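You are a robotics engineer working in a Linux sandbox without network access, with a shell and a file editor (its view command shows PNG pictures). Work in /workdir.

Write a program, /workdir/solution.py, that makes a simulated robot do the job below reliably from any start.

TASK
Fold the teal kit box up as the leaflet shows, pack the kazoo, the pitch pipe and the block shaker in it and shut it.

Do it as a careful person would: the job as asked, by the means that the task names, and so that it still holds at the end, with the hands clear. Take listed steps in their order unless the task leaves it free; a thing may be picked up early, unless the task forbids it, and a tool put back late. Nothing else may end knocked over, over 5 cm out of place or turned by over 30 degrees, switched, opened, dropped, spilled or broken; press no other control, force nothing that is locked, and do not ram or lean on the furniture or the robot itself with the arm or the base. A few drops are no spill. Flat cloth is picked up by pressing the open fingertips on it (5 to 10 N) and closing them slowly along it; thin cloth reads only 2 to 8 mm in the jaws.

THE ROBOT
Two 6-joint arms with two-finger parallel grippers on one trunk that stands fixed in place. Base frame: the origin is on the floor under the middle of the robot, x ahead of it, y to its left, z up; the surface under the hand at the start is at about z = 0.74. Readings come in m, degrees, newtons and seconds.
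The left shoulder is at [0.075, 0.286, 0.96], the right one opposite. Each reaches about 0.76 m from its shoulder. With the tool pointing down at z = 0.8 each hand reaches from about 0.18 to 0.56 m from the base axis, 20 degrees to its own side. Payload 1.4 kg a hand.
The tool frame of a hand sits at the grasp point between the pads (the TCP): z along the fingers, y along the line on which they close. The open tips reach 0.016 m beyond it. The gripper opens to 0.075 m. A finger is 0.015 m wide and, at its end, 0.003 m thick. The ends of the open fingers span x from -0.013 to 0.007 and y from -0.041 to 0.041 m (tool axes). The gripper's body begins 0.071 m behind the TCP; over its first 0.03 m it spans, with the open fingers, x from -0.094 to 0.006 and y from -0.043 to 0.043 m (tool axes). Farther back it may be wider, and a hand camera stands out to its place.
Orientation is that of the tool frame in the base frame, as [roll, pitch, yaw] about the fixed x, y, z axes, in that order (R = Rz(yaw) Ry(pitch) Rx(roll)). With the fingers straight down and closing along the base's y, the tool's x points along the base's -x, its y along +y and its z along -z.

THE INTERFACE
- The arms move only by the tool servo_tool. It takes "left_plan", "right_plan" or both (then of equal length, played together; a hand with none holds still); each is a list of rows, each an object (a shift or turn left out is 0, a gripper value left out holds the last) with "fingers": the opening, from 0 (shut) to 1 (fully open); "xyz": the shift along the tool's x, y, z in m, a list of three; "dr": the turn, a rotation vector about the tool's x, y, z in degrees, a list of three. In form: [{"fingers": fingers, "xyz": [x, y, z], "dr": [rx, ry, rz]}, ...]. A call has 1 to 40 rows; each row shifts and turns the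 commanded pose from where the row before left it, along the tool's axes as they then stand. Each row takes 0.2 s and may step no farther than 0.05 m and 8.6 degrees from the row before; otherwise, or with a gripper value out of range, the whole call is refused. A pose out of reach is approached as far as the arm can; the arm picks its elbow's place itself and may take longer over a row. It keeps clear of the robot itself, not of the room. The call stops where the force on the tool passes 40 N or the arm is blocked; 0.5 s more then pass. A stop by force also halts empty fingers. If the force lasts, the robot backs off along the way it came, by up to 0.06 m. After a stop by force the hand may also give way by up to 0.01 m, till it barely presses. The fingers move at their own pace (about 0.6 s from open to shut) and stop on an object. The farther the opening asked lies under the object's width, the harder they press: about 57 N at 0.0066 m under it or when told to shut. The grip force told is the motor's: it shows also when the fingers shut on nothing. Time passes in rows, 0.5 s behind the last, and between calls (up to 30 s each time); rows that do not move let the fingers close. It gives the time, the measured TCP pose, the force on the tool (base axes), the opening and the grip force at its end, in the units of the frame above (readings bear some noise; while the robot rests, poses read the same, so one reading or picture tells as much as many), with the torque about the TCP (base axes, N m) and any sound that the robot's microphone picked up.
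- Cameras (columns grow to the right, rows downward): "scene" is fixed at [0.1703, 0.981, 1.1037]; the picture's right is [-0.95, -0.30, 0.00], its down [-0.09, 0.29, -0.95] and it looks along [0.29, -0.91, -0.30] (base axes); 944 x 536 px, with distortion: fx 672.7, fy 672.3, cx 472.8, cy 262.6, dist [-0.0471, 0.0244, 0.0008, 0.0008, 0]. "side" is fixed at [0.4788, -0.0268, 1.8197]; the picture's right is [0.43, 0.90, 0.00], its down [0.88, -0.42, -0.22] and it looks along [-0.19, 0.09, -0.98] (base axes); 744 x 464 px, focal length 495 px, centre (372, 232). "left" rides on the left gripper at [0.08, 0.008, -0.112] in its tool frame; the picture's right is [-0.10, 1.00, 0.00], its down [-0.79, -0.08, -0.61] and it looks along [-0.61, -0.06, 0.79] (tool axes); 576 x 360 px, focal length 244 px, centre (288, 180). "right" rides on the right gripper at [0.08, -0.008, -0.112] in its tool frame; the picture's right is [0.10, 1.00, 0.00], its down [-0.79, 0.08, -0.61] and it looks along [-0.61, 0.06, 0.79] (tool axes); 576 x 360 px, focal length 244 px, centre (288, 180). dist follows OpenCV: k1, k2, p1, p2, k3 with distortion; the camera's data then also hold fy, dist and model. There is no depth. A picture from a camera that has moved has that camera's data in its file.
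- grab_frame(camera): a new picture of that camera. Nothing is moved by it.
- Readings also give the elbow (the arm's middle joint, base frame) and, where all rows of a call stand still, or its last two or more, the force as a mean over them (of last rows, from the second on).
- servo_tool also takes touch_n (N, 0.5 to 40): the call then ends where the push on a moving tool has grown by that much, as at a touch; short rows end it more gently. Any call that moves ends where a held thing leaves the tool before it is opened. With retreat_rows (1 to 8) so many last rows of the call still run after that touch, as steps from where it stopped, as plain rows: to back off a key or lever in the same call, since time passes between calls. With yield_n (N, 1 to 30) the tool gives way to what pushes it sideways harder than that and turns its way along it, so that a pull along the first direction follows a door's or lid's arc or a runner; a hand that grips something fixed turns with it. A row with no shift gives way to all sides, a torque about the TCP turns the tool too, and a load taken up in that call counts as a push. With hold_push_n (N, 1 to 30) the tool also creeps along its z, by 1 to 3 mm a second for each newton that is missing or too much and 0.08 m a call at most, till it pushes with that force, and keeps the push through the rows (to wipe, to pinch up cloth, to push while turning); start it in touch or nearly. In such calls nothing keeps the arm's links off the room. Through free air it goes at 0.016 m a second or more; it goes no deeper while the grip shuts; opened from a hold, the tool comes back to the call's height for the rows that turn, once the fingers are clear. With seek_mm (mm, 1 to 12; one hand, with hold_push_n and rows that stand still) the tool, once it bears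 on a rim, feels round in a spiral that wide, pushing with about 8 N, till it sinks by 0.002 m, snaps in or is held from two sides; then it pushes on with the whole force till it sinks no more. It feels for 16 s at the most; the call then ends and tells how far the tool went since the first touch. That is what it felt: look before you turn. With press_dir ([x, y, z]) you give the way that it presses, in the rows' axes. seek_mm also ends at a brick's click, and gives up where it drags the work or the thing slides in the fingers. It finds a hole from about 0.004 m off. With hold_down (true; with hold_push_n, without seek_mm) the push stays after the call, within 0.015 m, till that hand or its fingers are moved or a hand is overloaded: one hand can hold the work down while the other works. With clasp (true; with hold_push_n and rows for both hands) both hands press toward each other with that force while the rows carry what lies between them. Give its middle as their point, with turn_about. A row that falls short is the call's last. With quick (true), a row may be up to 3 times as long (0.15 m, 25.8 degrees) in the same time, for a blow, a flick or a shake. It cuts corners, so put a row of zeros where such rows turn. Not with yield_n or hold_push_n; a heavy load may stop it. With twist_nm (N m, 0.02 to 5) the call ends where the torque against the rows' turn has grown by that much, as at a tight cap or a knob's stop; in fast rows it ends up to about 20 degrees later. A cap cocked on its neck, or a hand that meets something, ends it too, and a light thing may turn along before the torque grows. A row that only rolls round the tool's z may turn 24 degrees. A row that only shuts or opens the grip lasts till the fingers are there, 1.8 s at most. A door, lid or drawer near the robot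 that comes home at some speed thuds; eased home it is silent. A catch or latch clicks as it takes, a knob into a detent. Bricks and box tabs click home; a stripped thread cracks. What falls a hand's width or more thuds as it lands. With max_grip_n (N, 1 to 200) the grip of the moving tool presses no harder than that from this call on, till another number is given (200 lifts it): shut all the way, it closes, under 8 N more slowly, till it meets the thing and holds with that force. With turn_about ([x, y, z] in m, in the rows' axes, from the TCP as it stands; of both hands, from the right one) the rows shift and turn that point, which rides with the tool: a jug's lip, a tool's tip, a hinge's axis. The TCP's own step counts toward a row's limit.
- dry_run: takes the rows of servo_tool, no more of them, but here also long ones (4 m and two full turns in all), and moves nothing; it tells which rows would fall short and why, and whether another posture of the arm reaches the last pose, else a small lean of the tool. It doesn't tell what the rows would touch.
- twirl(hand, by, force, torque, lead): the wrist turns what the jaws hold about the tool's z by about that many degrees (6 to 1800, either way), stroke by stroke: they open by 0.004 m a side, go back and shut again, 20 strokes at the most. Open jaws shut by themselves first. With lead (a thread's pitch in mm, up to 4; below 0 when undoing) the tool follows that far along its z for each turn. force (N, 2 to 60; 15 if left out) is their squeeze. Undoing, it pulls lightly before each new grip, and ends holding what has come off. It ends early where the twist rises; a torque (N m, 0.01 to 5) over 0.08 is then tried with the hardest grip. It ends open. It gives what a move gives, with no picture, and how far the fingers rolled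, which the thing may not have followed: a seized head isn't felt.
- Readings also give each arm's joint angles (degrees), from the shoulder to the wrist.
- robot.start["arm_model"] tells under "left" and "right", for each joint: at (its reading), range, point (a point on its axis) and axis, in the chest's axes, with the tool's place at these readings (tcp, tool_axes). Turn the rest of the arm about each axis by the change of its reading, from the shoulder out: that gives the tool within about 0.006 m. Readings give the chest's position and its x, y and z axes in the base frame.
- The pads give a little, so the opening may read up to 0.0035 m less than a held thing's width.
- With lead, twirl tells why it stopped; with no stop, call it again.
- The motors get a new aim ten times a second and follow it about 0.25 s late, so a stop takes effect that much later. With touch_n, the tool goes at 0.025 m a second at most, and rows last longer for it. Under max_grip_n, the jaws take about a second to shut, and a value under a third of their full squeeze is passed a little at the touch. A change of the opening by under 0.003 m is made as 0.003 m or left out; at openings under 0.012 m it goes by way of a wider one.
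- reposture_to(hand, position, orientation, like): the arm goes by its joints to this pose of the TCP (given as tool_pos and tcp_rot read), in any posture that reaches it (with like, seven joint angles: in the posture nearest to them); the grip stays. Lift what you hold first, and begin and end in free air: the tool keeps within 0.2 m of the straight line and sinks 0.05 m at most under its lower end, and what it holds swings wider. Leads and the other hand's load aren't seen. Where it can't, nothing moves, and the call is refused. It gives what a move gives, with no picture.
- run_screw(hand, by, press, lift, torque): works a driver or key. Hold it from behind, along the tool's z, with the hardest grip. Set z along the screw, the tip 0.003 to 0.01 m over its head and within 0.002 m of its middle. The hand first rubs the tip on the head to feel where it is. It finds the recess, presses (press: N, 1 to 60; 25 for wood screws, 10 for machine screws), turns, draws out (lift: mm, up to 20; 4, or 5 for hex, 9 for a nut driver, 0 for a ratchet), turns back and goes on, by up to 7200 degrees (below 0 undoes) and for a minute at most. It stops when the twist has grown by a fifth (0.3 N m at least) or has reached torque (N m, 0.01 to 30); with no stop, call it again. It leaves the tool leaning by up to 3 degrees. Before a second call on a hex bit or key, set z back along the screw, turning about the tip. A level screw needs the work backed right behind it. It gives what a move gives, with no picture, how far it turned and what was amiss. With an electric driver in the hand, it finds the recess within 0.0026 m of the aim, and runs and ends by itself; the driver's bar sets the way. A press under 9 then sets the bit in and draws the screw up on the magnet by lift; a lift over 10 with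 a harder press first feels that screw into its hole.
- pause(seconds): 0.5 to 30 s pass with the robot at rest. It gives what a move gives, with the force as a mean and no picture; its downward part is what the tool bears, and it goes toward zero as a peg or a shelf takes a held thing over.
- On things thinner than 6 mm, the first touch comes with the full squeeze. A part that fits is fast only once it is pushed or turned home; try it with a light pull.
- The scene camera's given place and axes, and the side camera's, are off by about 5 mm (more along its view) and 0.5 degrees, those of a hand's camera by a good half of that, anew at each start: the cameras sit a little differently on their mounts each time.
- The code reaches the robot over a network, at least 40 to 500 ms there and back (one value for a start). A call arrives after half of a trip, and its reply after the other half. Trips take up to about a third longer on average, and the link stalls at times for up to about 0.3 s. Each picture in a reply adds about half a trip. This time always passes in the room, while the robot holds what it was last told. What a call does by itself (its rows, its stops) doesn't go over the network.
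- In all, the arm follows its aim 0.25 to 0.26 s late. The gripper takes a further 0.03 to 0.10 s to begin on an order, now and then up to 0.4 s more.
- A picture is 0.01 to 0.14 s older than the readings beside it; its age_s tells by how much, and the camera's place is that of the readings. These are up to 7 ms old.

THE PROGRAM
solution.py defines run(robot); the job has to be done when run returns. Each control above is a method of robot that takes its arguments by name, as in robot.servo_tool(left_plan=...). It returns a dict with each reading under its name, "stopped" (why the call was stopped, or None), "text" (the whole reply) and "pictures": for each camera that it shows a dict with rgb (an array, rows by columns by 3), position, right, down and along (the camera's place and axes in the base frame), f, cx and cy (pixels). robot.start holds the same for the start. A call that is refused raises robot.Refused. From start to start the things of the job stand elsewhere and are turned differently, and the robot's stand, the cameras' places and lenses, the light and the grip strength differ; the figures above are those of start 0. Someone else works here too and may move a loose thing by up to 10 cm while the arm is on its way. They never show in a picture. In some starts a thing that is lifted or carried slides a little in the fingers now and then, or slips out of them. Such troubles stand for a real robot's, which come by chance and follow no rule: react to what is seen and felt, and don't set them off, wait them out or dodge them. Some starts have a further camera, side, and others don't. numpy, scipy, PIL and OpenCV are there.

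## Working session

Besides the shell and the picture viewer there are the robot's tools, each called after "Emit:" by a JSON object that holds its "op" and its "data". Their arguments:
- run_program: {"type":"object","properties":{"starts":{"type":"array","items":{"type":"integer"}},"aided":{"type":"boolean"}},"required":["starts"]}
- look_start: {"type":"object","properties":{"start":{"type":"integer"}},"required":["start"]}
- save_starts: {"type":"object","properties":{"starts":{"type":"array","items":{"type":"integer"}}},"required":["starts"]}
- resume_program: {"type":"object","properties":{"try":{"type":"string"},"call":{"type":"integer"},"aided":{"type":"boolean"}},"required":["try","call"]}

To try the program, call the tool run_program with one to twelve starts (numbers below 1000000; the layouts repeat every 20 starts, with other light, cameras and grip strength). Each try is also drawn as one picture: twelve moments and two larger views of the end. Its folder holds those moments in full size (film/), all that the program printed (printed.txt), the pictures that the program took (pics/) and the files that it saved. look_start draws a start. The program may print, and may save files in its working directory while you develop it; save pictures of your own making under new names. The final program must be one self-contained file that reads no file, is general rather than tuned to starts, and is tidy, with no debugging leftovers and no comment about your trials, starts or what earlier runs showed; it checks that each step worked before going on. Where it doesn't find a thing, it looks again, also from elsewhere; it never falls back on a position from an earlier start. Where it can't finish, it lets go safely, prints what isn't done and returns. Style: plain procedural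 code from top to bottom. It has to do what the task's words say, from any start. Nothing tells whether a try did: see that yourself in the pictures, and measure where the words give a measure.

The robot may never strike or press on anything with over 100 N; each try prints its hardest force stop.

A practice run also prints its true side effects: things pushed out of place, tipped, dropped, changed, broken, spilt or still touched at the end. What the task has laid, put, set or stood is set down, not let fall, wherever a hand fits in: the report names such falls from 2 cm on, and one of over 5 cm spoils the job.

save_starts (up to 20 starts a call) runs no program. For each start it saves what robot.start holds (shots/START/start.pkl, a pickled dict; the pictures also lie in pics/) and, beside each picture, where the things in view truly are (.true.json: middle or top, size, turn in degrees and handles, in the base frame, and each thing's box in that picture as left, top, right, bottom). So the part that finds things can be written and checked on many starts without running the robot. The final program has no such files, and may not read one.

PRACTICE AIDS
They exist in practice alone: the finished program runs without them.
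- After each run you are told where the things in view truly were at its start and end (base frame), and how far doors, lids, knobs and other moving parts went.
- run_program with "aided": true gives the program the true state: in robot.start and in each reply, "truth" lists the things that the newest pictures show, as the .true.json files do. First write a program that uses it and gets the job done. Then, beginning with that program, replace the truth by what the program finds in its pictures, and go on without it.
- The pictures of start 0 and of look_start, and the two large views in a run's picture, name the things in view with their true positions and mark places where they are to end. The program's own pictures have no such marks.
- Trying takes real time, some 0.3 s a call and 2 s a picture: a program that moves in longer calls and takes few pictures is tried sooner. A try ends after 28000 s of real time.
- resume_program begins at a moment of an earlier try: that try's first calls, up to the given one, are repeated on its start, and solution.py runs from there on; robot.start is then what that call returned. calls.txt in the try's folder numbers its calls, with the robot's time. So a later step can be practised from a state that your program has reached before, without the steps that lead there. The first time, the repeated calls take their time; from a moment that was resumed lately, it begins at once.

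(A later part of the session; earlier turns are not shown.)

```bash
cd /workdir; cat src/d_fold.py
```

```text
# ---------------------------------------------------------------- folding

FOLD_X = -48         # mm along the front wall at which the right hand folds the inner wall over
FLAP_REST = 53       # degrees at which the lid's flap is left, so that it will press on the front wall
ROLL = 34            # degrees by which the hand rolls about its inner fingertip in a pinch
# Flaps that the left hand raises from the table: its yaw, and the middle of the flap's free edge.
FLAPS = {'far side': (-90, (126.6, 0)), 'near side': (-90, (-126.6, 0)), 'inner wall': (0, (-15, -180.8)),
         'far wing': (-90, (113.5, 226)), 'near wing': (-90, (-113.5, 226)), 'lid flap': (0, (0, 331.2))}
# Ears: the hand that sweeps them round, and its yaw.
EARS = {'near front ear': ('right', -45), 'far front ear': ('right', -60),
        'near back ear': ('left', 50), 'far back ear': ('left', 65)}


def slide_once(goal, spots):
    """Press a fingertip of each hand on its spot of the card, and slide the box towards goal (x, y, yaw)."""
    first = S['est'][BOX].copy()

    def tip(hand, share, height=0):
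        origin, axes = box_frame(first + share * (goal - first))
        return origin + axes @ [*spots[hand], 1 + height] * MM

    leans = {hand: leant(hand, [tip(hand, share, height) for share in (0, 1) for height in (0, 75)], R)
             for hand, R in (('left', aim(0, (-12, 0))), ('right', aim(20, (25, 0))))}
    for hand in HANDS:
        travel(hand, (tip(hand, 0, 75), leans[hand], 0, NO_PUSH))
    move(step=20, **{hand: [(tip(hand, 0, 12), leans[hand], 0, NO_PUSH)] for hand in HANDS})
    move(step=3, **{hand: [(tip(hand, 0), leans[hand], 0, -push * UP) for push in (0, 1.5, 3, 3, 6)] for hand in HANDS})
    landed = {hand: (tip_pose(hand)[0] - tip(hand, 0)) * [1, 1, 0] for hand in HANDS}
    ways = {hand: unit(tip(hand, 1) - tip(hand, 0)) for hand in HANDS}
    move(step=5, rest=2, **{hand: [(tip(hand, share) + landed[hand], leans[hand], 0, 3 * ways[hand] - 6 * UP)
                                   for share in np.linspace(0, 1, 5)] for hand in HANDS})
    for _ in range(3):
        lags = {hand: (tip(hand, 1) + landed[hand] + 0.004 * ways[hand] - tip_pose(hand)[0]) * [1, 1, 0] for hand in HANDS}
        if max(lags[hand] @ ways[hand] for hand in HANDS) < 0.0025:
            break
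        move(step=2, rest=1, **{hand: [(S['hand'][hand]['goal'][0] + np.clip(lags[hand], -0.008, 0.008), leans[hand], 0,
                                        S['hand'][hand]['push'])] for hand in HANDS})
    ends = {hand: np.r_[tip_pose(hand)[0][:2], tip(hand, 1)[2]] for hand in HANDS}
    move(step=12, **{hand: [(ends[hand] + height * MM * UP, leans[hand], 0, -push * UP)
                            for height, push in ((0, 6), (0, 0), (75, 0))] for hand in HANDS})
    S['est'][BOX] = first + 0.95 * (goal - first)
    box_may_have_moved(5 + 0.1 * np.linalg.norm((goal - first)[:2]), 3)


def slide_box(goal, left, right):
    """Slide the box till it stands near goal (x, y, yaw), with the hands on the card's middle line at these y."""
    for slack in (1, 1, 1.3, 1.6, 2, 2):
        look_over_box()
        if (abs(goal - S['est'][BOX]) < slack * np.array([7, 18, 3.5])).all():
            return
        x = np.clip(330 - min(goal[0], S['est'][BOX][0]), -20, 45)
        slide_once(np.array(goal, float), {'left': (max(x, 10), left), 'right': (x, right)})
        park('right')
    raise Failed('the box does not slide to where it can be folded')


def pinch(name, inside, top):
    """One stroke that pins the card with one fingertip, so far inside a crease, and bends the flap towards top degrees.

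    The outer pad takes the flap's edge and the hand rolls about the inner fingertip. Each stroke leaves the flap
    steeper; once its edge slides up the pad, closing the fingers lays it over. The card sets while it is held.
    """
    hand, (yaw, middle) = 'left', FLAPS[name]
    axis = np.array([*PANELS[name][2], 0.0])
    inward = np.cross(axis, UP)
    depth = (np.array([*PANELS[name][1], 0]) - [*middle, 0]) @ inward
    hinge = np.array([*middle, 2.0]) + depth * inward
    edge = on_panel(name, (*middle, 0))
    outside, high = max(0, (hinge - edge) @ inward), edge[2]
    flat = high < 16
    inside = min(inside, 29, 71 - depth) if flat else min(inside, 67 - outside)
    squeeze, weight, shove = (21, 24, 6) if flat else (8, 20, 2)   # a fresh crease is stiff
    wide = min(75, inside + outside + 9 + high / 5)
    cos = np.cos(np.radians(ROLL))
    R = aim(yaw) @ tipped(hand, [at(hinge + (inside - wide / 2) * inward + z * UP, aim(yaw)) for z in (0, 70)])

    def pose(roll, gap, order, push=weight, z=0, side=0):
        Q = turn(axis * roll)
        pin = hinge + (inside + S['landing'].get(name, 0)) * inward + (z + 7 * abs(R[2, 0])) * UP
        return at(pin - Q @ inward * gap / 2, Q @ R, order, side * inward - push * UP)

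    def go(*poses, **how):
        move(**how, **{hand: poses})

    def pinned():
        closing = box_frame()[1].T @ tip_pose(hand)[1][:, 1]
        return (tip_in_box(hand) - hinge) @ inward + abs(closing @ inward) * gap_of(hand) / 2

    def gap_at(degrees):
        if degrees < 90 + ROLL:
            return (pinned() - 2.5) * cos + depth * np.cos(np.radians(degrees - ROLL))
        slope = np.radians(176 - degrees)
        return ((pinned() - 2.5) * np.sin(slope) - CARD / 2 * np.cos(slope)) / np.sin(slope + np.radians(ROLL))

    go(pose(-2, wide, wide, 0, high + 20), pose(-2, wide, wide, 0, 7), step=15, grip=200)
    for again in (True, False):
        settle(hand)
        go(*(pose(-2, wide, wide, push, -1) for push in (0, 1.5, 3, 4.5)), pose(-2, wide, wide, 15), step=3)
        miss = inside - pinned()
        if not again or abs(miss) < 3.5:
            break
        lifted = [pose(-2, wide, wide, 0), pose(-2, wide, wide, 0, 7)]
        S['landing'][name] = np.clip(S['landing'].get(name, 0) + 0.7 * miss, -7, 7)
        go(*lifted, pose(-2, wide, wide, 0, 7), step=3)
    steep = inside * cos + depth * np.cos(np.radians(min(top - ROLL, 60)))
    steep = min(steep, 0.95 * depth) if flat else steep
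    go(pose(-2, max(steep, inside + outside), steep, weight - 3), step=2.5, grip=squeeze, rest=4)
    rolls = np.r_[np.arange(-1.2, 10, 0.8), np.arange(10, ROLL + 0.1, 1.5)] if flat else np.arange(1, ROLL + 0.1, 3)
    gaps = inside * np.cos(np.radians(rolls)) + np.sqrt(np.maximum(0, depth ** 2 - (high + inside * np.sin(np.radians(rolls))) ** 2))
    go(*(pose(roll, max(steep, gap), steep, side=shove) for roll, gap in zip(rolls, gaps)), rest=3)
    if gap_of(hand) < steep + 2 and not flat and top > 100:
        upright = gap_at(min(top, 115))
        go(pose(ROLL, upright, upright, side=2), step=1, rest=4)
        if gap_of(hand) < upright + 3 and top > 115 and pinned() > inside - 7:
            go(pose(ROLL, gap_at(top), None, side=2), step=2)
            send({hand: [{'fingers': gap_at(top) / 75}] + [{}] * 6}, 13)
        wait(6)
    wait(7)
    go(*(pose(ROLL, gap, gap, 12) for gap in np.linspace(gap_of(hand), wide, 6)[1:]),
       pose(ROLL, wide, wide, 0), pose(ROLL, wide, wide, 0, 15), pose(0, wide, wide, 0, 70), step=8, grip=200)
    box_may_have_moved(*((4, 1) if holds('right') else (12, 3)))


def raise_flap(name, inside, top, enough):
    """Pinch a flap till it stays at this angle by itself."""
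    (yaw, (x, y)), first = FLAPS[name], S['est'][BOX].copy()
    view = (0.6 * x, y) if yaw else (x, y - 55 * np.sign(y))
    for _ in range(12):
        look('left', at((*view, 80), aim(yaw)), *S['angles'].keys() & [name])
        if S['angles'].setdefault(name, 0) >= enough:
            return
        if (abs(S['est'][BOX] - first) > [25, 40, 9]).any():
            raise Failed('the box has slid from its place')
        try:
            pinch(name, inside, top)
        except Stopped:
            lift('left', 70, 75)
            box_may_have_moved(8, 3)
    raise Failed(f'the {name} does not stay up')


def sweep_ear(name, past):
    """Sweep an ear round with the shut fingers, well past its place, and keep it there till it sets."""
    hand, yaw = EARS[name]
    across, along = np.sign(np.mean(PANELS[name][3], 0))
    radius = np.ptp(np.array(PANELS[name][3])[:, 1]) - 19

    def spot(degrees, clear=0, above=0):
        point = (across * (81.5 + 18), PANELS[name][1][1] + along * radius, -8 - clear)
        return at(on_panel(name, point, {**S['angles'], name: degrees}) + above * UP, aim(yaw))[0]

    start = min(angle(name), 75)
    R = leant(hand, [spot(start, 22, 50), spot(90), spot(140)], at((0, 0, 0), aim(yaw))[1])
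    travel(hand, (spot(start, 22, 50), R, 0, NO_PUSH))
    move(step=10, **{hand: [(spot(start, 22), R, 0, NO_PUSH)]})
    move(step=6, **{hand: [(spot(degrees), R, 0, NO_PUSH) for degrees in np.linspace(start, past, 15)]})
    wait(12)
    move(step=10, **{hand: [(p, R, 0, NO_PUSH) for p in [*map(spot, (140, 125, 110, 95, 80)), spot(72, 5)]]})
    lift(hand)


def look_at_ears(names):
    """Measure a pair of ears from the middle line of the box."""
    if EARS[names[0]][0] == 'left':
        look('left', at((0, 100, 110), aim(-80, (-10, 0))), *names)
    else:
        look('right', at((0, -100, 110), aim(85, (15, 0))), *names)


def fold_ears(names, enough):
    """Sweep these ears till each stays in by itself; the other hand has to hold the box."""
    for past in (156, 162, 168):
        for name in names:
            if angle(name) < enough:
                sweep_ear(name, past)
                S['angles'][name] = 80
        look_at_ears(names)
        if min(angle(name) for name in names) >= enough:
            break
    if min(angle(name) for name in names) < enough - 12:
        raise Failed('an ear does not stay in')


def pull_front_wall():
    """Take the inner wall by its faces, pull the front wall upright by it, and keep it so till the crease sets."""
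    def pose(wall, bent, gap=0, depth=30, push=(0, 0)):
        folded = {'front wall': wall, 'wall top': 0.15 * bent, 'inner wall': 0.85 * bent}
        return at(on_panel('inner wall', (-15, -180.8 + depth, 0), folded), aim(0, (90 - wall - bent, 0)), gap, (0, *push))

    wall, bent = angle('front wall'), angle('wall top', 'inner wall')
    travel('right', pose(wall, bent, 45, -25))
    move(step=10, grip=200, right=[pose(wall, bent, 36, 14)])
    settle('right')
    move(step=6, right=[pose(wall, bent, 30)])
    if not 0.7 < close_on('right', 30) < 8:
        raise Failed('the fingers missed the inner wall')
    move(step=5, right=[pose(wall + (90 - wall) * s, bent * (1 - s), push=(5 * s, 3 - 2 * s)) for s in np.linspace(0.125, 1, 8)])
    wait(8)
    S['angles'].update({'front wall': 51, 'wall top': 0, 'inner wall': 34})
    move(step=8, right=[pose(70, 20), pose(52, 38), pose(52, 38, 45), pose(52, 38, 45), pose(52, 38, 45, -20)])


def hold_side():
    """Take the far side by its faces with the left hand, which sets it upright, and press the box down by it."""
    def pose(gap, z=12):
        return at((77.5 + max(gap, 8) / 2, 38, z), R, gap)

    R = aim(-90, (-34, 0))
    R = R @ tipped('left', [pose(36, z) for z in (12, 80)])
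    travel('left', pose(36, 80))
    move(step=15, grip=200, left=[pose(36, 48)])
    settle('left')
    move(step=8, left=[pose(gap) for gap in (36, 30, 24, 18, 13, 8)])
    if not 0.7 < close_on('left', 35) < 6:
        raise Failed("the fingers missed the box's side")
    move(left=[at((81.5, 38, 12), R, None, (0, 0, -10))])


def release_side():
    p, R = S['hand']['left']['goal']
    insist('left', [(p, R, 24, NO_PUSH), (p - 0.1 * R[:, 2] + 0.015 * UP, R, 24, NO_PUSH)], step=15, rest=2, grip=200)
    park('left')


def roll_inner_wall():
    """Push the inner wall over the ears with one fingertip, and squeeze it against the front wall.

    An inner wall that is curled already gives that fingertip no hold, so the other one then pushes the front wall up.
    The two walls form a wedge between the fingertips, and the hand leans by half its angle so that they don't slip off.
    """
    def by_inner(y, z, lean, gap, push=0):
        R = aim(0, (lean, 0))
        return at(np.array([FOLD_X, y, z]) - R[:, 1] * gap / 2, R, gap, (0, 0, -push))

    def by_outer(lean, gap, push):
        R = aim(0, (lean, 0))
        return at(np.array([FOLD_X, -88, 15]) + R[:, 1] * gap / 2, R, gap, (0, 0, -push))

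    if angle('front wall', 'wall top', 'inner wall') < 115:
        path = [(-148, 112, 22, 56), (-143, 72, 26, 56), (-115, 73, 33, 62), (-90, 81, 42, 68), (-70, 77, 46, 70),
                (-58, 66, 45, 64, 2), (-54, 53, 42, 56, 4), (-53, 47, 40, 52, 6)]
    else:
        path = [(-105, 125, 35, 66), (-90, 78, 46, 68), (-62, 78, 46, 68), (-46, 81, 46, 64), (-42, 74, 44, 54),
                (-50, 54, 30, 40, 2), (-53, 45, 26, 41, 5), (-53, 44, 36, 50, 6)]
    path = [by_inner(*waypoint) for waypoint in path]
    move(step=12, grip=200, right=path[:2])
    move(step=5, angle=3, right=path[2:5])
    insist('right', path[5:], step=4, angle=3)
    S['angles'].update({'wall top': 20, 'inner wall': 80})
    insist('right', [by_outer(*wedge) for wedge in ((34, 42, 6), (24, 32, 6), (12, 21, 4), (0, 15, 0))],
           step=2, angle=2, rest=1, grip=25)
    if gap_of('right') > 19 or tip_in_box('right')[2] > 32:
        raise Failed('the inner wall does not fold down over the ears')


def press_tabs_home():
    """Tilt the hand along the folded wall till the fingers' roots bear on its top, and press the tabs into their slots.

    The fingertips in turn squeeze, which brings the tabs over the slots, and ease off, which lets the inner wall sink.
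    """
    def pose(z, push, gap=None):
        return at((x, -82, z), aim(0, (0, 22)), gap, (0, 0, -push))

    x = FOLD_X
    insist('right', [pose(18, 0)], step=2, angle=3, rest=1)
    x -= np.clip(tip_in_box('right')[0] - FOLD_X, 0, 15)
    S['bearing']['right'] = ROOT
    insist('right', [pose(14, 3), pose(14, 8)], step=2, rest=1)
    for push in (13, 17, 20, 22, 23, 23, 23):
        if S['clicks'] < 2:
            insist('right', [pose(14, push)], rest=1)
            insist('right', [pose(14, push, close_on('right', 20) + 3.8)], rest=3)
    if S['clicks'] < 2:
        raise Failed("the inner wall's tabs do not click into their slots")


def slide_for_front(margin):
    """Slide the blank to where both hands work well at its front, and at least so far (mm) from the leaflet."""
    slide_box((min(WORK_X, S['room'] - margin), FRONT_Y, 0), 115, -115)


def raise_sides():
    for name, margin in (('far side', 152), ('near side', 128)):
        if angle(name) < 72:
            slide_for_front(margin)
            hold_down('right', (0, -140, 2), aim(0, (30, 0)))
            raise_flap(name, 30, 133, 72)
            park('right')


def crease_inner_wall():
    """Bend the inner wall up, as a handle for the front wall.

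    At first the fingertip pins the narrow wall top, whose own crease has to stay stiff to carry the wall over the ears.
    """
    for stroke, enough in (((6, 90), 10), ((34, 135), 60)):
        if angle('inner wall') < enough:
            slide_for_front(135)
            raise_flap('inner wall', *stroke, enough)


def fold_front_ears():
    look_over_box()
    hold_down('left', (0, 120, 2), aim(-10, (-15, 0)))
    fold_ears(['near front ear', 'far front ear'], 74)
    park('left')


def fold_back_ears():
    """Fold the back ears in, and set the near side up again, which sweeping its ears has pushed outwards."""
    look('right', at((0, -110, 110), aim(0, (15, 0))))
    hold_down('right', (0, -115, 2), aim(0, (20, 0)))
    fold_ears(['near back ear', 'far back ear'], 66)
    places = [at((x, 20, z), aim(0))[0] for x, z in ((-112, 85), (-112, 36), (-88, 36))]
    R = leant('left', places, at((0, 0, 0), aim(-90))[1])
    travel('left', (places[0], R, 0, NO_PUSH))
    move(step=6, left=[(places[k], R, 0, NO_PUSH) for k in (1, 2, 2, 2, 1, 0)])
    park('right')
    look('left', at((0, 40, 110), aim(-90)), 'near side', 'far side')


def slide_for_lid(x, margin, yaw):
    """Slide the box to where its front wall and its lid are both in good reach, at least so far (mm) from the leaflet."""
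    slide_box((min(x, S['room'] - margin), LID_Y, yaw), 245, -15)


def look_at_front():
    """Measure the box's place from the right hand; after a failed attempt, also how the front wall has been left."""
    look('right', at((-15, -165, 115), aim(0, (15, 0))), *(['front wall', 'inner wall'] if S['again'] else []))


def raise_front_wall():
    slide_for_lid(360, 120, 0)
    hold_side()
    look_at_front()
    if angle('front wall') < 35:
        pull_front_wall()


def lock_front_wall():
    """Roll the inner wall over the ears, and press till both tabs click into their slots."""
    if S['clicks'] < 2:
        if not holds('left'):
            slide_for_lid(360, 120, 0)
            hold_side()
        look_at_front()
        roll_inner_wall()
        if S['clicks'] < 2:
            press_tabs_home()
        lift('right', 100, 30)
        park('right')
        release_side()
    S['angles'].update({'front wall': 89.5, 'wall top': 81.5, 'inner wall': 97.5, 'near side': 89, 'far side': 89,
                        'near front ear': 90, 'far front ear': 90})


def raise_wings_and_flap():
    for name, place, stroke, enough in (('far wing', (360, 140, 0), (34, 158), 86),
                                        ('near wing', (378, 108, -2), (34, 158), 86),
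                                        ('lid flap', (378, 108, -2), (30, 115), 60)):
        if angle(name) < enough:
            slide_for_lid(*place)
            hold_down('right', (0, 0, 3), aim(0, (30, 0)))
            raise_flap(name, *stroke, enough)
            park('right')


def hold_front_wall():
    """Press the right hand's fingertips on the narrow top of the locked front wall."""
    y = S['landing'].get('wall top', -79.5)
    hold_down('right', (0, y, 47), aim(0, (40, 0)))
    if tip_in_box('right')[2] < 36:
        S['landing']['wall top'] = y + (2.5 if tip_in_box('right')[1] < -81 else -2.5)
        raise Failed('the fingers missed the top of the front wall')


def square_back_ears():
    """With the sides locked upright, bend the back ears in till they let the back wall come up."""
    names = ['near back ear', 'far back ear']
    look_at_ears(names)
    if min(angle(name) for name in names) < 86:
        hold_front_wall()
        fold_ears(names, 86)


def raise_back_wall():
    """Take the lid by its flap and swing it upright, drawn straight with the back wall so that only their crease bends."""
    def pose(wall, gap=0, depth=9, pull=0, flap=None):
        flap = bent - wall / 2 if flap is None else flap
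        way = np.array([0, np.cos(np.radians(wall)), np.sin(np.radians(wall))])
        return at(on_panel('lid flap', (0, 295.2 + depth, 0), {'back wall': wall, 'lid flap': flap}) + pull * way,
                  turn([wall + flap - 90, 0, 0]) @ aim(0, (0, -min(35, 15 + wall / 3))), gap, pull * way)

    for _ in range(3):
        look('left', at((0, 250, 150), aim(0)), 'back wall', 'lid flap')
        start, bent = max(0, angle('back wall')), max(angle('lid flap'), 60)
        if start > 28:
            S['angles']['lid flap'] = FLAP_REST
            lift('right', 90)
            return
        lift('right', 75)
        hold_down('right', (0, -20, 3), aim(0, (30, 0)), 14)
        travel('left', pose(start, 50, 60))
        move(step=10, left=[pose(start, 36, 24)])
        settle('left')
        move(step=6, left=[pose(start, 22)])
        if close_on('left', 25) < 0.7:
            raise Failed("the fingers missed the lid's flap")
        move(step=6, angle=3, left=[pose(wall, pull=min(1.5, wall / 10)) for wall in np.linspace(start + 5, 90, 10)])
        wait(12)
        move(step=8, left=[pose(wall, pull=1) for wall in (80, 70, 60, 50)] + [pose(45, flap=FLAP_REST + 3)]
             + [pose(45, 45, depth, flap=FLAP_REST + 3) for depth in (9, 9, 9, 60)])
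        S['angles']['back wall'] = 40
    raise Failed('the back wall does not stay up')
```

```bash
cd /workdir && for s in 20 43; do echo "# $s"; sed -n '/== 1 /,/== 2 /p' runs/101_start$s/log.txt | cut -c1-200; done; echo "# 22"; sed -n '/== 6 /,/== 7 /p' runs/101_start22/log.txt | cut -c1-200;  sed -n '/== 11 /,$p' runs/101_start22/log.txt | cut -c1-200; for s in 41 30 25; do echo "# $s"; sed -n '/== 11 /,$p' runs/101_start$s/log.txt | cut -c1-200; done; grep -i 'force' runs/101_*/trace.txt | cut -c1-260
```

```text
# 20
[70 120s real 96] == 1 make_room |  | box [450. 160.  -3.]
   resume 1 at 70
  72 fit l ok 184/224 d[ 1.  1. -1.]  box [449. 160.  -2.] err [-1.  0.  1.]
  85 fit l ok 203/242 d[-5. -4. -1.]  box [371. 104.  -2.] err [-1. -1.  1.]
  90 fit l ok 133/148 d[2. 4. 0.]  box [371. 102.  -3.] err [-1. -3.  0.]
     pinch fS i26 g75 F19 A0 | i27 g68 F22 A0 | i14 g47 F21 A47 bias 0
  98 fit l ok 127/147 d[ 1.  1. -0.] fS23/24(n48) box [370. 100.  -2.] err [-1. -5. -0.]
     pinch fS i25 g75 F16 A24 | i24 g67 F18 A24 | i19 g44 F18 A77 | i12 g41 F16 A75 bias 0
  108 fit l ok 139/152 d[ 2. -0.  0.] fS40/41(n62) box [369. 100.  -2.] err [-1. -5. -0.]
     pinch fS i31 g75 F16 A41 | i30 g55 F17 A52 | i33 g46 F24 A95 | i31 g32 F24 A113 | i32 g32 F26 A114 | i31 g21 F25 A128 bias 0
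  122 fit l ok 130/148 d[-0. -0.  0.] fS76/76(n55) box [369. 100.  -2.] err [-2. -5. -0.]
  127 fit l ok 177/190 d[-1. -3. -0.]  box [371. 104.  -2.] err [-0. -1.  0.]
  132 fit l ok 131/134 d[-1.  2. -1.]  box [370. 102.  -2.] err [-1. -3. -0.]
     pinch nS i24 g75 F17 A0 | i23 g67 F24 A-0 | i6 g42 F16 A42 bias 0
  143 fit l ok 132/135 d[-6. -2. -1.] nS18/20(n63) box [375. 103.  -3.] err [-0. -2.  0.]
     pinch nS i24 g75 F17 A20 | i22 g64 F23 A20 | i10 g43 F21 A70 bias 0
  153 fit l ok 131/133 d[-2. -1. -0.] nS36/39(n62) box [376. 103.  -3.] err [ 1. -2.  1.]
   TEXT stopped in row 2 (left hand): the held thing left the tool; the commanded pose is now the measured one
     pinch nS i29 g75 F15 A39 | i28 g58 F20 A45 | i28 g48 F20 A91 | i24 g30 F18 A112 | i24 g28 F18 A114 bias 0
!! Trying to fold the sides up: the left hand cannot reach [0.304, 0.11, 0.753].
[163 387s real 391] FAILED | nS109 fS76 | box [381. 109.  -2.] | l [-72.2   2.5  12.7] g13.5 | r [  -2.1 -141.6   -0.8] g0.0
!! The left hand is not clear: the left hand cannot reach [0.304, 0.11, 0.753].
  169 fit l BAD 49/167 d[-15. -11.  -1.]  box [376. 103.  -3.] err [-32. -15.  -4.]
  169 fit l BAD 62/207 d[17. 10.  1.]  box [435. 115.   0.] err [27. -3. -1.]
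  171 fit l ok 188/270 d[-22.  -7.   0.]  box [407. 118.   2.] err [-1. -0.  1.]
  185 fit l ok 170/181 d[0. 2. 0.]  box [367.  99.   0.] err [-1. -2.  0.]
  190 fit l ok 132/138 d[-2.  2. -0.] nS67/68(n60) box [368.  97.   0.] err [-0. -4.  0.]
     pinch nS i28 g65 F16 A68 | i28 g49 F20 A68 | i29 g48 F20 A89 | i27 g27 F19 A116 | i27 g29 F21 A114 | i25 g16 F17 A133 bias 0
  204 fit l ok 123/129 d[-1. -1. -0.] nS77/78(n57) box [369.  98.   0.] err [ 1. -3.  0.]
[207 500s real 505] == 2 raise_sides | nS78 fS76 | box [368. 101.   0.]
# 43
[29 61s real 47] == 1 make_room |  | box [302.  80.   4.]
   resume 1 at 29
  32 fit l ok 170/215 d[ 2.  1. -1.]  box [302.  79.   4.] err [ 0. -1.  0.]
  49 fit l ok 172/214 d[ 3.  1. -1.]  box [327. 100.   1.] err [-0. -1.  0.]
  57 fit l ok 120/137 d[-1.  0. -1.]  box [327. 100.   1.] err [-0. -1.  0.]
     pinch fS i27 g75 F16 A0 | i30 g72 F22 A0 | i22 g42 F25 A15 bias 0
  65 fit l ok 125/141 d[ 1.  1. -0.] fS15/15(n47) box [326.  99.   1.] err [-0. -2.  0.]
     pinch fS i28 g75 F17 A15 | i29 g70 F22 A16 | i12 g44 F22 A64 bias 0
  73 fit l ok 141/155 d[ 4. -1.  0.] fS35/35(n61) box [323.  99.   2.] err [-1. -2. -0.]
     pinch fS i34 g75 F18 A35 | i28 g75 F17 A35 | i27 g56 F17 A48 | i29 g47 F22 A91 | i27 g30 F25 A113 | i27 g29 F25 A114 | i25 g16 F24 A135 bias -2
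  88 fit l ok 116/127 d[0. 0. 0.] fS79/80(n43) box [323.  98.   2.] err [-1. -3. -0.]
  95 fit l ok 162/189 d[-0. -0. -0.]  box [323.  99.   2.] err [-1. -2.  0.]
  110 fit l ok 157/187 d[ 1.  0. -0.]  box [352. 100.   0.] err [-1. -2.  0.]
  116 fit l ok 135/140 d[-2.  4.  1.]  box [353.  98.   1.] err [ 0. -4.  1.]
     pinch nS i23 g75 F18 A0 | i21 g64 F26 A0 | i8 g45 F21 A41 bias 0
  127 fit l ok 127/132 d[-4. -3.  0.] nS20/20(n63) box [356. 100.   0.] err [ 0. -2.  0.]
     pinch nS i24 g75 F15 A20 | i22 g64 F20 A20 | i11 g44 F16 A70 | i4 g38 F18 A67 bias 0
  142 fit l ok 131/133 d[-3. -0.  0.] nS35/36(n64) box [358. 100.  -0.] err [ 0. -2.  1.]
   TEXT stopped in row 3 (left hand): the held thing left the tool; the commanded pose is now the measured one
     pinch nS i29 g74 F14 A36 | i28 g60 F19 A42 | i29 g46 F19 A93 | i26 g30 F19 A112 | i26 g28 F17 A116 bias 0
!! Trying to fold the sides up: the left hand cannot reach [0.281, 0.106, 0.757].
[154 392s real 402] FAILED | nS109 fS80 fFE-1 fBE-1 | box [363. 105.   0.] | l [-77.5   5.1  16.9] g13.6 | r [  -2.7 -140.6    0.6] g0.0
!! The left hand is not clear: the left hand cannot reach [0.281, 0.106, 0.757].
  160 fit l ok 146/177 d[-18.  -3.   0.]  box [381. 109.   3.] err [ 1. -3.  1.]
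  174 fit l ok 162/179 d[ 3.  0. -0.]  box [353. 101.   1.] err [-1. -3.  1.]
  180 fit l ok 133/136 d[-1.  1.  0.] nS69/69(n63) box [354. 100.   0.] err [-0. -4.  0.]
     pinch nS i29 g64 F19 A69 | i28 g48 F20 A69 | i30 g48 F20 A90 | i28 g29 F20 A114 | i28 g29 F20 A115 | i25 g16 F18 A133 bias 0
  195 fit l ok 121/128 d[-1. -0.  0.] nS78/79(n58) box [355. 101.   1.] err [ 1. -3.  1.]
[198 511s real 521] == 2 raise_sides | nS79 fS80 fFE-1 fBE-1 | box [354. 104.   0.]
# 22
[300 863s real 890] == 6 raise_front_wall | nS76 nBE86 fS90 FW50 fBE84 nFE82 IW34 fFE87 | box [355.  40.  -2.]
   resume 6 at 300
  303 fit r ok 222/364 d[ 5. -3.  0.]  box [355.  41.  -3.] err [-0.  1. -1.]
   TEXT stopped in row 7 (right hand): the held thing left the tool; the commanded pose is now the measured one
   TEXT right hand out of reach, approached as far as the arm can: row 1 (row 1: the arm can't take that pose from this posture; short by 0.0 m and 5.0 degrees)
   TEXT right hand out of reach, approached as far as the arm can: row 1 (row 1: the arm can't take that pose from this posture; short by 0.0 m and 7.0 degrees)
!! Trying to lock the inner wall: the inner wall's tabs do not click into their slots.
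[346 936s real 1026] FAILED | nS88 nBE86 fS90 FW91 fBE84 nFE91 WT66 IW103 fFE91 | box [355.  40.  -2.] | l [80.4 40.4  9.7] g2.2 | r [-51.8 -77.5  -1.2] g17.8
  355 fit l ok 195/316 d[2. 2. 2.]  box [354.  40.  -2.] err [ 1.  2. -1.]
  364 fit r ok 172/233 d[-1. -1.  1.] FW56/51(n42) IW91/70(n3) box [355.  41.  -2.] err [-0.  3.  0.]
   TEXT right hand out of reach, approached as far as the arm can: row 1 (row 1: the arm can't take that pose from this posture; short by 0.0 m and 4.0 degrees)
   TEXT right hand out of reach, approached as far as the arm can: row 1 (row 1: the arm can't take that pose from this posture; short by 0.0 m and 5.0 degrees)
!! Trying to lock the inner wall: the inner wall's tabs do not click into their slots.
[404 1048s real 1208] FAILED | nS88 nBE86 fS90 FW90 fBE84 nFE90 WT74 IW105 fFE90 | box [354.  38.  -2.] | l [80.3 37.1  8.9] g2.2 | r [-52.6 -83.7  -1.3] g15.5
  413 fit l BAD 110/321 d[-4.  6. -1.]  box [355.  41.  -2.] err [1. 4. 0.]
  413 fit l BAD 107/318 d[ 9. -2. -1.]  box [370.  35.   0.] err [16. -2.  2.]
  416 fit l BAD 124/339 d[-2.  3. -1.]  box [355.  41.  -2.] err [1. 4. 0.]
  416 fit l BAD 123/338 d[11. -1. -1.]  box [370.  40.   0.] err [16.  3.  2.]
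  419 fit l ok 121/282 d[-2.  2.  0.]  box [356.  38.  -2.] err [ 2.  1. -0.]
  428 fit r BAD 84/234 d[-7. -2.  0.] FW93/90(n9) IW86/109(n0) box [356.  38.  -2.] err [-1.  1. -0.]
  428 fit r BAD 83/208 d[23. -5.  1.] FW94/90(n7) IW90/109(n0) box [375.  45.   3.] err [18.  8.  5.]
  431 fit r ok 170/242 d[-5. -1.  1.] FW57/52(n31) IW91/71(n4) box [361.  39.  -2.] err [4. 2. 0.]
   TEXT right hand out of reach, approached as far as the arm can: row 1 (row 1: the arm can't take that pose from this posture; short by 0.0 m and 5.0 degrees)
   SOUND heard: click, click
   TEXT right hand out of reach, approached as far as the arm can: row 1 (row 1: the arm can't take that pose from this posture; short by 0.0 m and 6.0 degrees)
[457 1169s real 1364] == 7 lock_front_wall | nS89 nBE86 fS90 FW90 fBE84 nFE90 WT79 IW100 fFE90 | box [357.  36.  -2.]
[750 1974s real 2294] == 11 pack | nS89 BW38 nBE87 fS90 FW90 fBE89 nFE90 WT79 IW100 fFE90 nW95 fW89 LF52 | box [378.  48.  -4.]
   resume 11 at 751
  754 fit l ok 156/290 d[-2.  1. -0.]  box [379.  51.  -4.] err [1. 3. 0.]
  757 fit r BAD 58/152 d[-1. -0.  1.]  box [379.  51.  -4.] err [1. 3. 0.]
  760 fit r BAD 81/203 d[ 1. -3.  1.]  box [379.  51.  -4.] err [1. 3. 0.]
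  760 fit r BAD 36/242 d[19. -8. -0.]  box [400. 210.  -3.] err [ 22. 162.   1.]
  763 fit r BAD 57/179 d[-0. -4.  0.]  box [379.  51.  -4.] err [1. 3. 0.]
  763 fit r BAD 32/191 d[ 23. -12.  -0.]  box [405. 210.  -3.] err [ 27. 162.   1.]
  766 fit r BAD 44/143 d[0. 1. 0.]  box [379.  51.  -4.] err [1. 3. 0.]
!! Trying to shut the lid: the box does not look as it should.
[766 2009s real 2317] FAILED | nS89 BW38 nBE87 fS90 FW90 fBE89 nFE90 WT79 IW100 fFE90 nW95 fW89 LF52 | box [378.  48.  -4.] | l [-80.1 365.9 241.6] g0.0 | r [ -35.  -195.3  130.7] g74.4
  778 fit l ok 152/279 d[-0. -0. -0.]  box [380.  51.  -3.] err [2. 3. 1.]
  781 fit r ok 69/167 d[ 2. -1.  1.]  box [377.  53.  -3.] err [-1.  5.  1.]
  811 fit r ok 86/150 d[-2. -2. -0.]  box [381.  54.  -4.] err [ 3.  3. -1.]
  814 fit l ok 227/239 d[ 4.  2. -0.] L90/90(n88) box [378.  52.  -3.] err [-0.  1. -0.]
  815 LID open 2 true 2.8 LF89
  824 fit r ok 101/149 d[-2. -3.  1.]  box [381.  55.  -4.] err [ 3.  4. -1.]
  827 fit l ok 213/230 d[3. 4. 0.] L90/92(n75) box [379.  51.  -3.] err [ 1.  0. -0.]
  828 LID open 2 true 0.6 LF87
[828 2209s real 2501] == 12 shut | nS89 BW87 nBE89 fS90 FW90 fBE89 nFE90 WT79 IW100 fFE90 L92 nW94 fW89 LF87 | box [378.  51.  -3.]
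   resume 12 at 829
!! The box is folded, packed and shut.
# 41
[691 1808s real 2020] == 11 pack | BW38 nS89 nBE93 fS90 fBE89 IW99 FW89 WT80 nFE90 nW92 fFE90 fW93 LF54 | box [374.  47.  -2.]
   resume 11 at 692
  695 fit l ok 104/258 d[1. 3. 0.]  box [374.  48.  -1.] err [-0.  1.  1.]
  698 fit r ok 92/157 d[ 3. -4.  1.]  box [374.  51.  -2.] err [-0.  4. -0.]
  728 fit r ok 124/150 d[  2. -19.   1.]  box [373.  70.  -2.] err [ 1.  2. -0.]
  728 LID open 113 true 27.9 LF47
  730 fit r ok 84/116 d[-1.  1.  1.]  box [373.  69.  -2.] err [ 1.  1. -0.]
  759 fit r ok 113/149 d[  6. -19.   0.]  box [372.  88.  -3.] err [ 1.  2. -1.]
  759 LID open 113 true 28.1 LF47
  762 fit r ok 88/114 d[-0. -1.  1.]  box [373.  88.  -3.] err [ 2.  2. -1.]
  791 fit r ok 105/146 d[ 1. -2.  0.]  box [371.  91.  -3.] err [ 1.  4. -1.]
  794 fit l ok 214/228 d[4. 6. 0.] L90/92(n70) box [368.  85.  -3.] err [-2. -2. -1.]
  795 LID open 2 true 0.5 LF87
  804 fit r ok 98/133 d[-3. -5.  0.]  box [371.  90.  -3.] err [ 1.  3. -1.]
  807 fit l ok 223/233 d[4. 5. 0.] L90/93(n77) box [367.  85.  -3.] err [-3. -2. -1.]
  808 LID open 2 true 0.2 LF87
[808 2211s real 2464] == 12 shut | BW87 nS89 nBE89 fS90 fBE89 IW98 FW89 WT80 L93 nFE90 nW91 fFE90 fW93 LF87 | box [370.  87.  -2.]
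   resume 12 at 809
!! The box is folded, packed and shut.
# 30
[647 1670s real 1923] == 11 pack | nS89 nFE90 FW89 WT80 IW99 nBE86 BW38 fS89 fBE89 nW90 fW89 LF52 fFE90 | box [375.  50.  -5.]
   resume 11 at 648
  651 fit l ok 149/284 d[-2.  4.  0.]  box [377.  49.  -4.] err [ 2. -1.  1.]
  655 fit r ok 152/213 d[ 4. -3.  0.]  box [376.  52.  -5.] err [1. 2. 0.]
  687 fit r ok 124/144 d[ 0. -2. -0.]  box [378.  53.  -5.] err [ 3.  1. -0.]
  690 fit l ok 228/233 d[ 1.  4. -0.] L90/91(n82) box [375.  50.  -5.] err [-0. -2. -0.]
  691 LID open 2 true 2.4 LF88
  700 fit r ok 129/142 d[-2. -4.  1.]  box [378.  54.  -5.] err [ 3.  2. -0.]
  703 fit l ok 213/219 d[3. 6. 0.] L91/92(n66) box [375.  50.  -5.] err [-0. -2. -0.]
  704 LID open 1 true 0.6 LF87
[704 1859s real 2116] == 12 shut | nS89 nFE90 FW89 WT80 IW99 nBE89 BW87 fS89 fBE89 L92 nW89 fW89 LF87 fFE90 | box [375.  52.  -5.]
   resume 12 at 705
!! The box is folded, packed and shut.
# 25
[656 1620s real 1821] == 11 pack | fS90 FW89 fFE90 WT82 BW38 nS89 fBE89 IW97 nFE90 nBE86 fW94 nW91 LF54 | box [377.  48.   0.]
   resume 11 at 657
  660 fit l ok 112/189 d[0. 2. 0.]  box [376.  49.  -0.] err [-1.  1. -0.]
  663 fit r ok 104/180 d[ 3. -5.  1.]  box [376.  53.  -1.] err [-1.  5. -1.]
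  694 fit r ok 84/135 d[-4.  0. -0.]  box [378.  52.  -0.] err [ 2.  2. -0.]
  697 fit l ok 216/228 d[1. 2. 0.] L90/91(n74) box [375.  51.  -1.] err [-1.  1. -1.]
  698 LID open 2 true 1.5 LF88
  707 fit r ok 76/128 d[-3. -2.  0.]  box [378.  53.  -1.] err [ 2.  3. -1.]
  710 fit l ok 210/231 d[4. 3. 0.] L90/92(n75) box [375.  50.  -1.] err [-1. -0. -1.]
  711 LID open 2 true 0.7 LF87
[711 1806s real 2024] == 12 shut | fS90 FW89 fFE90 WT82 BW87 nS89 fBE89 IW97 nFE90 nBE89 L92 fW94 nW91 LF87 | box [376.  50.   0.]
   resume 12 at 712
!! The box is folded, packed and shut.
runs/101_start25/trace.txt:157 375s pinch:1058<pinch:1823 | nS14 | B [365. 104.   1.] | l[-102.6    6.    16. ] g47.6/0 F[-1. -0.  0.] stopped in row 27 (left hand): the force on the tool passed its limit at 40 N (the readings are from after the stop); the com
runs/101_start30/trace.txt:96 207s pinch:1058<pinch:1823 | fS11 | B [356. 117.  -2.] | l[98.6 -3.4 12.5] g44.9/0 F[ 1. -0.  2.] stopped in row 24 (left hand): the force on the tool passed its limit at 40 N (the readings are from after the stop); the commanded 
runs/101_start30/trace.txt:106 227s pinch:1058<pinch:1823 |  | B [351. 117.  -1.] | l[99.7 -3.8 11.1] g43.3/0 F[ 1. -1.  2.] stopped in row 22 (left hand): the force on the tool passed its limit at 40 N (the readings are from after the stop); the commanded pos
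```

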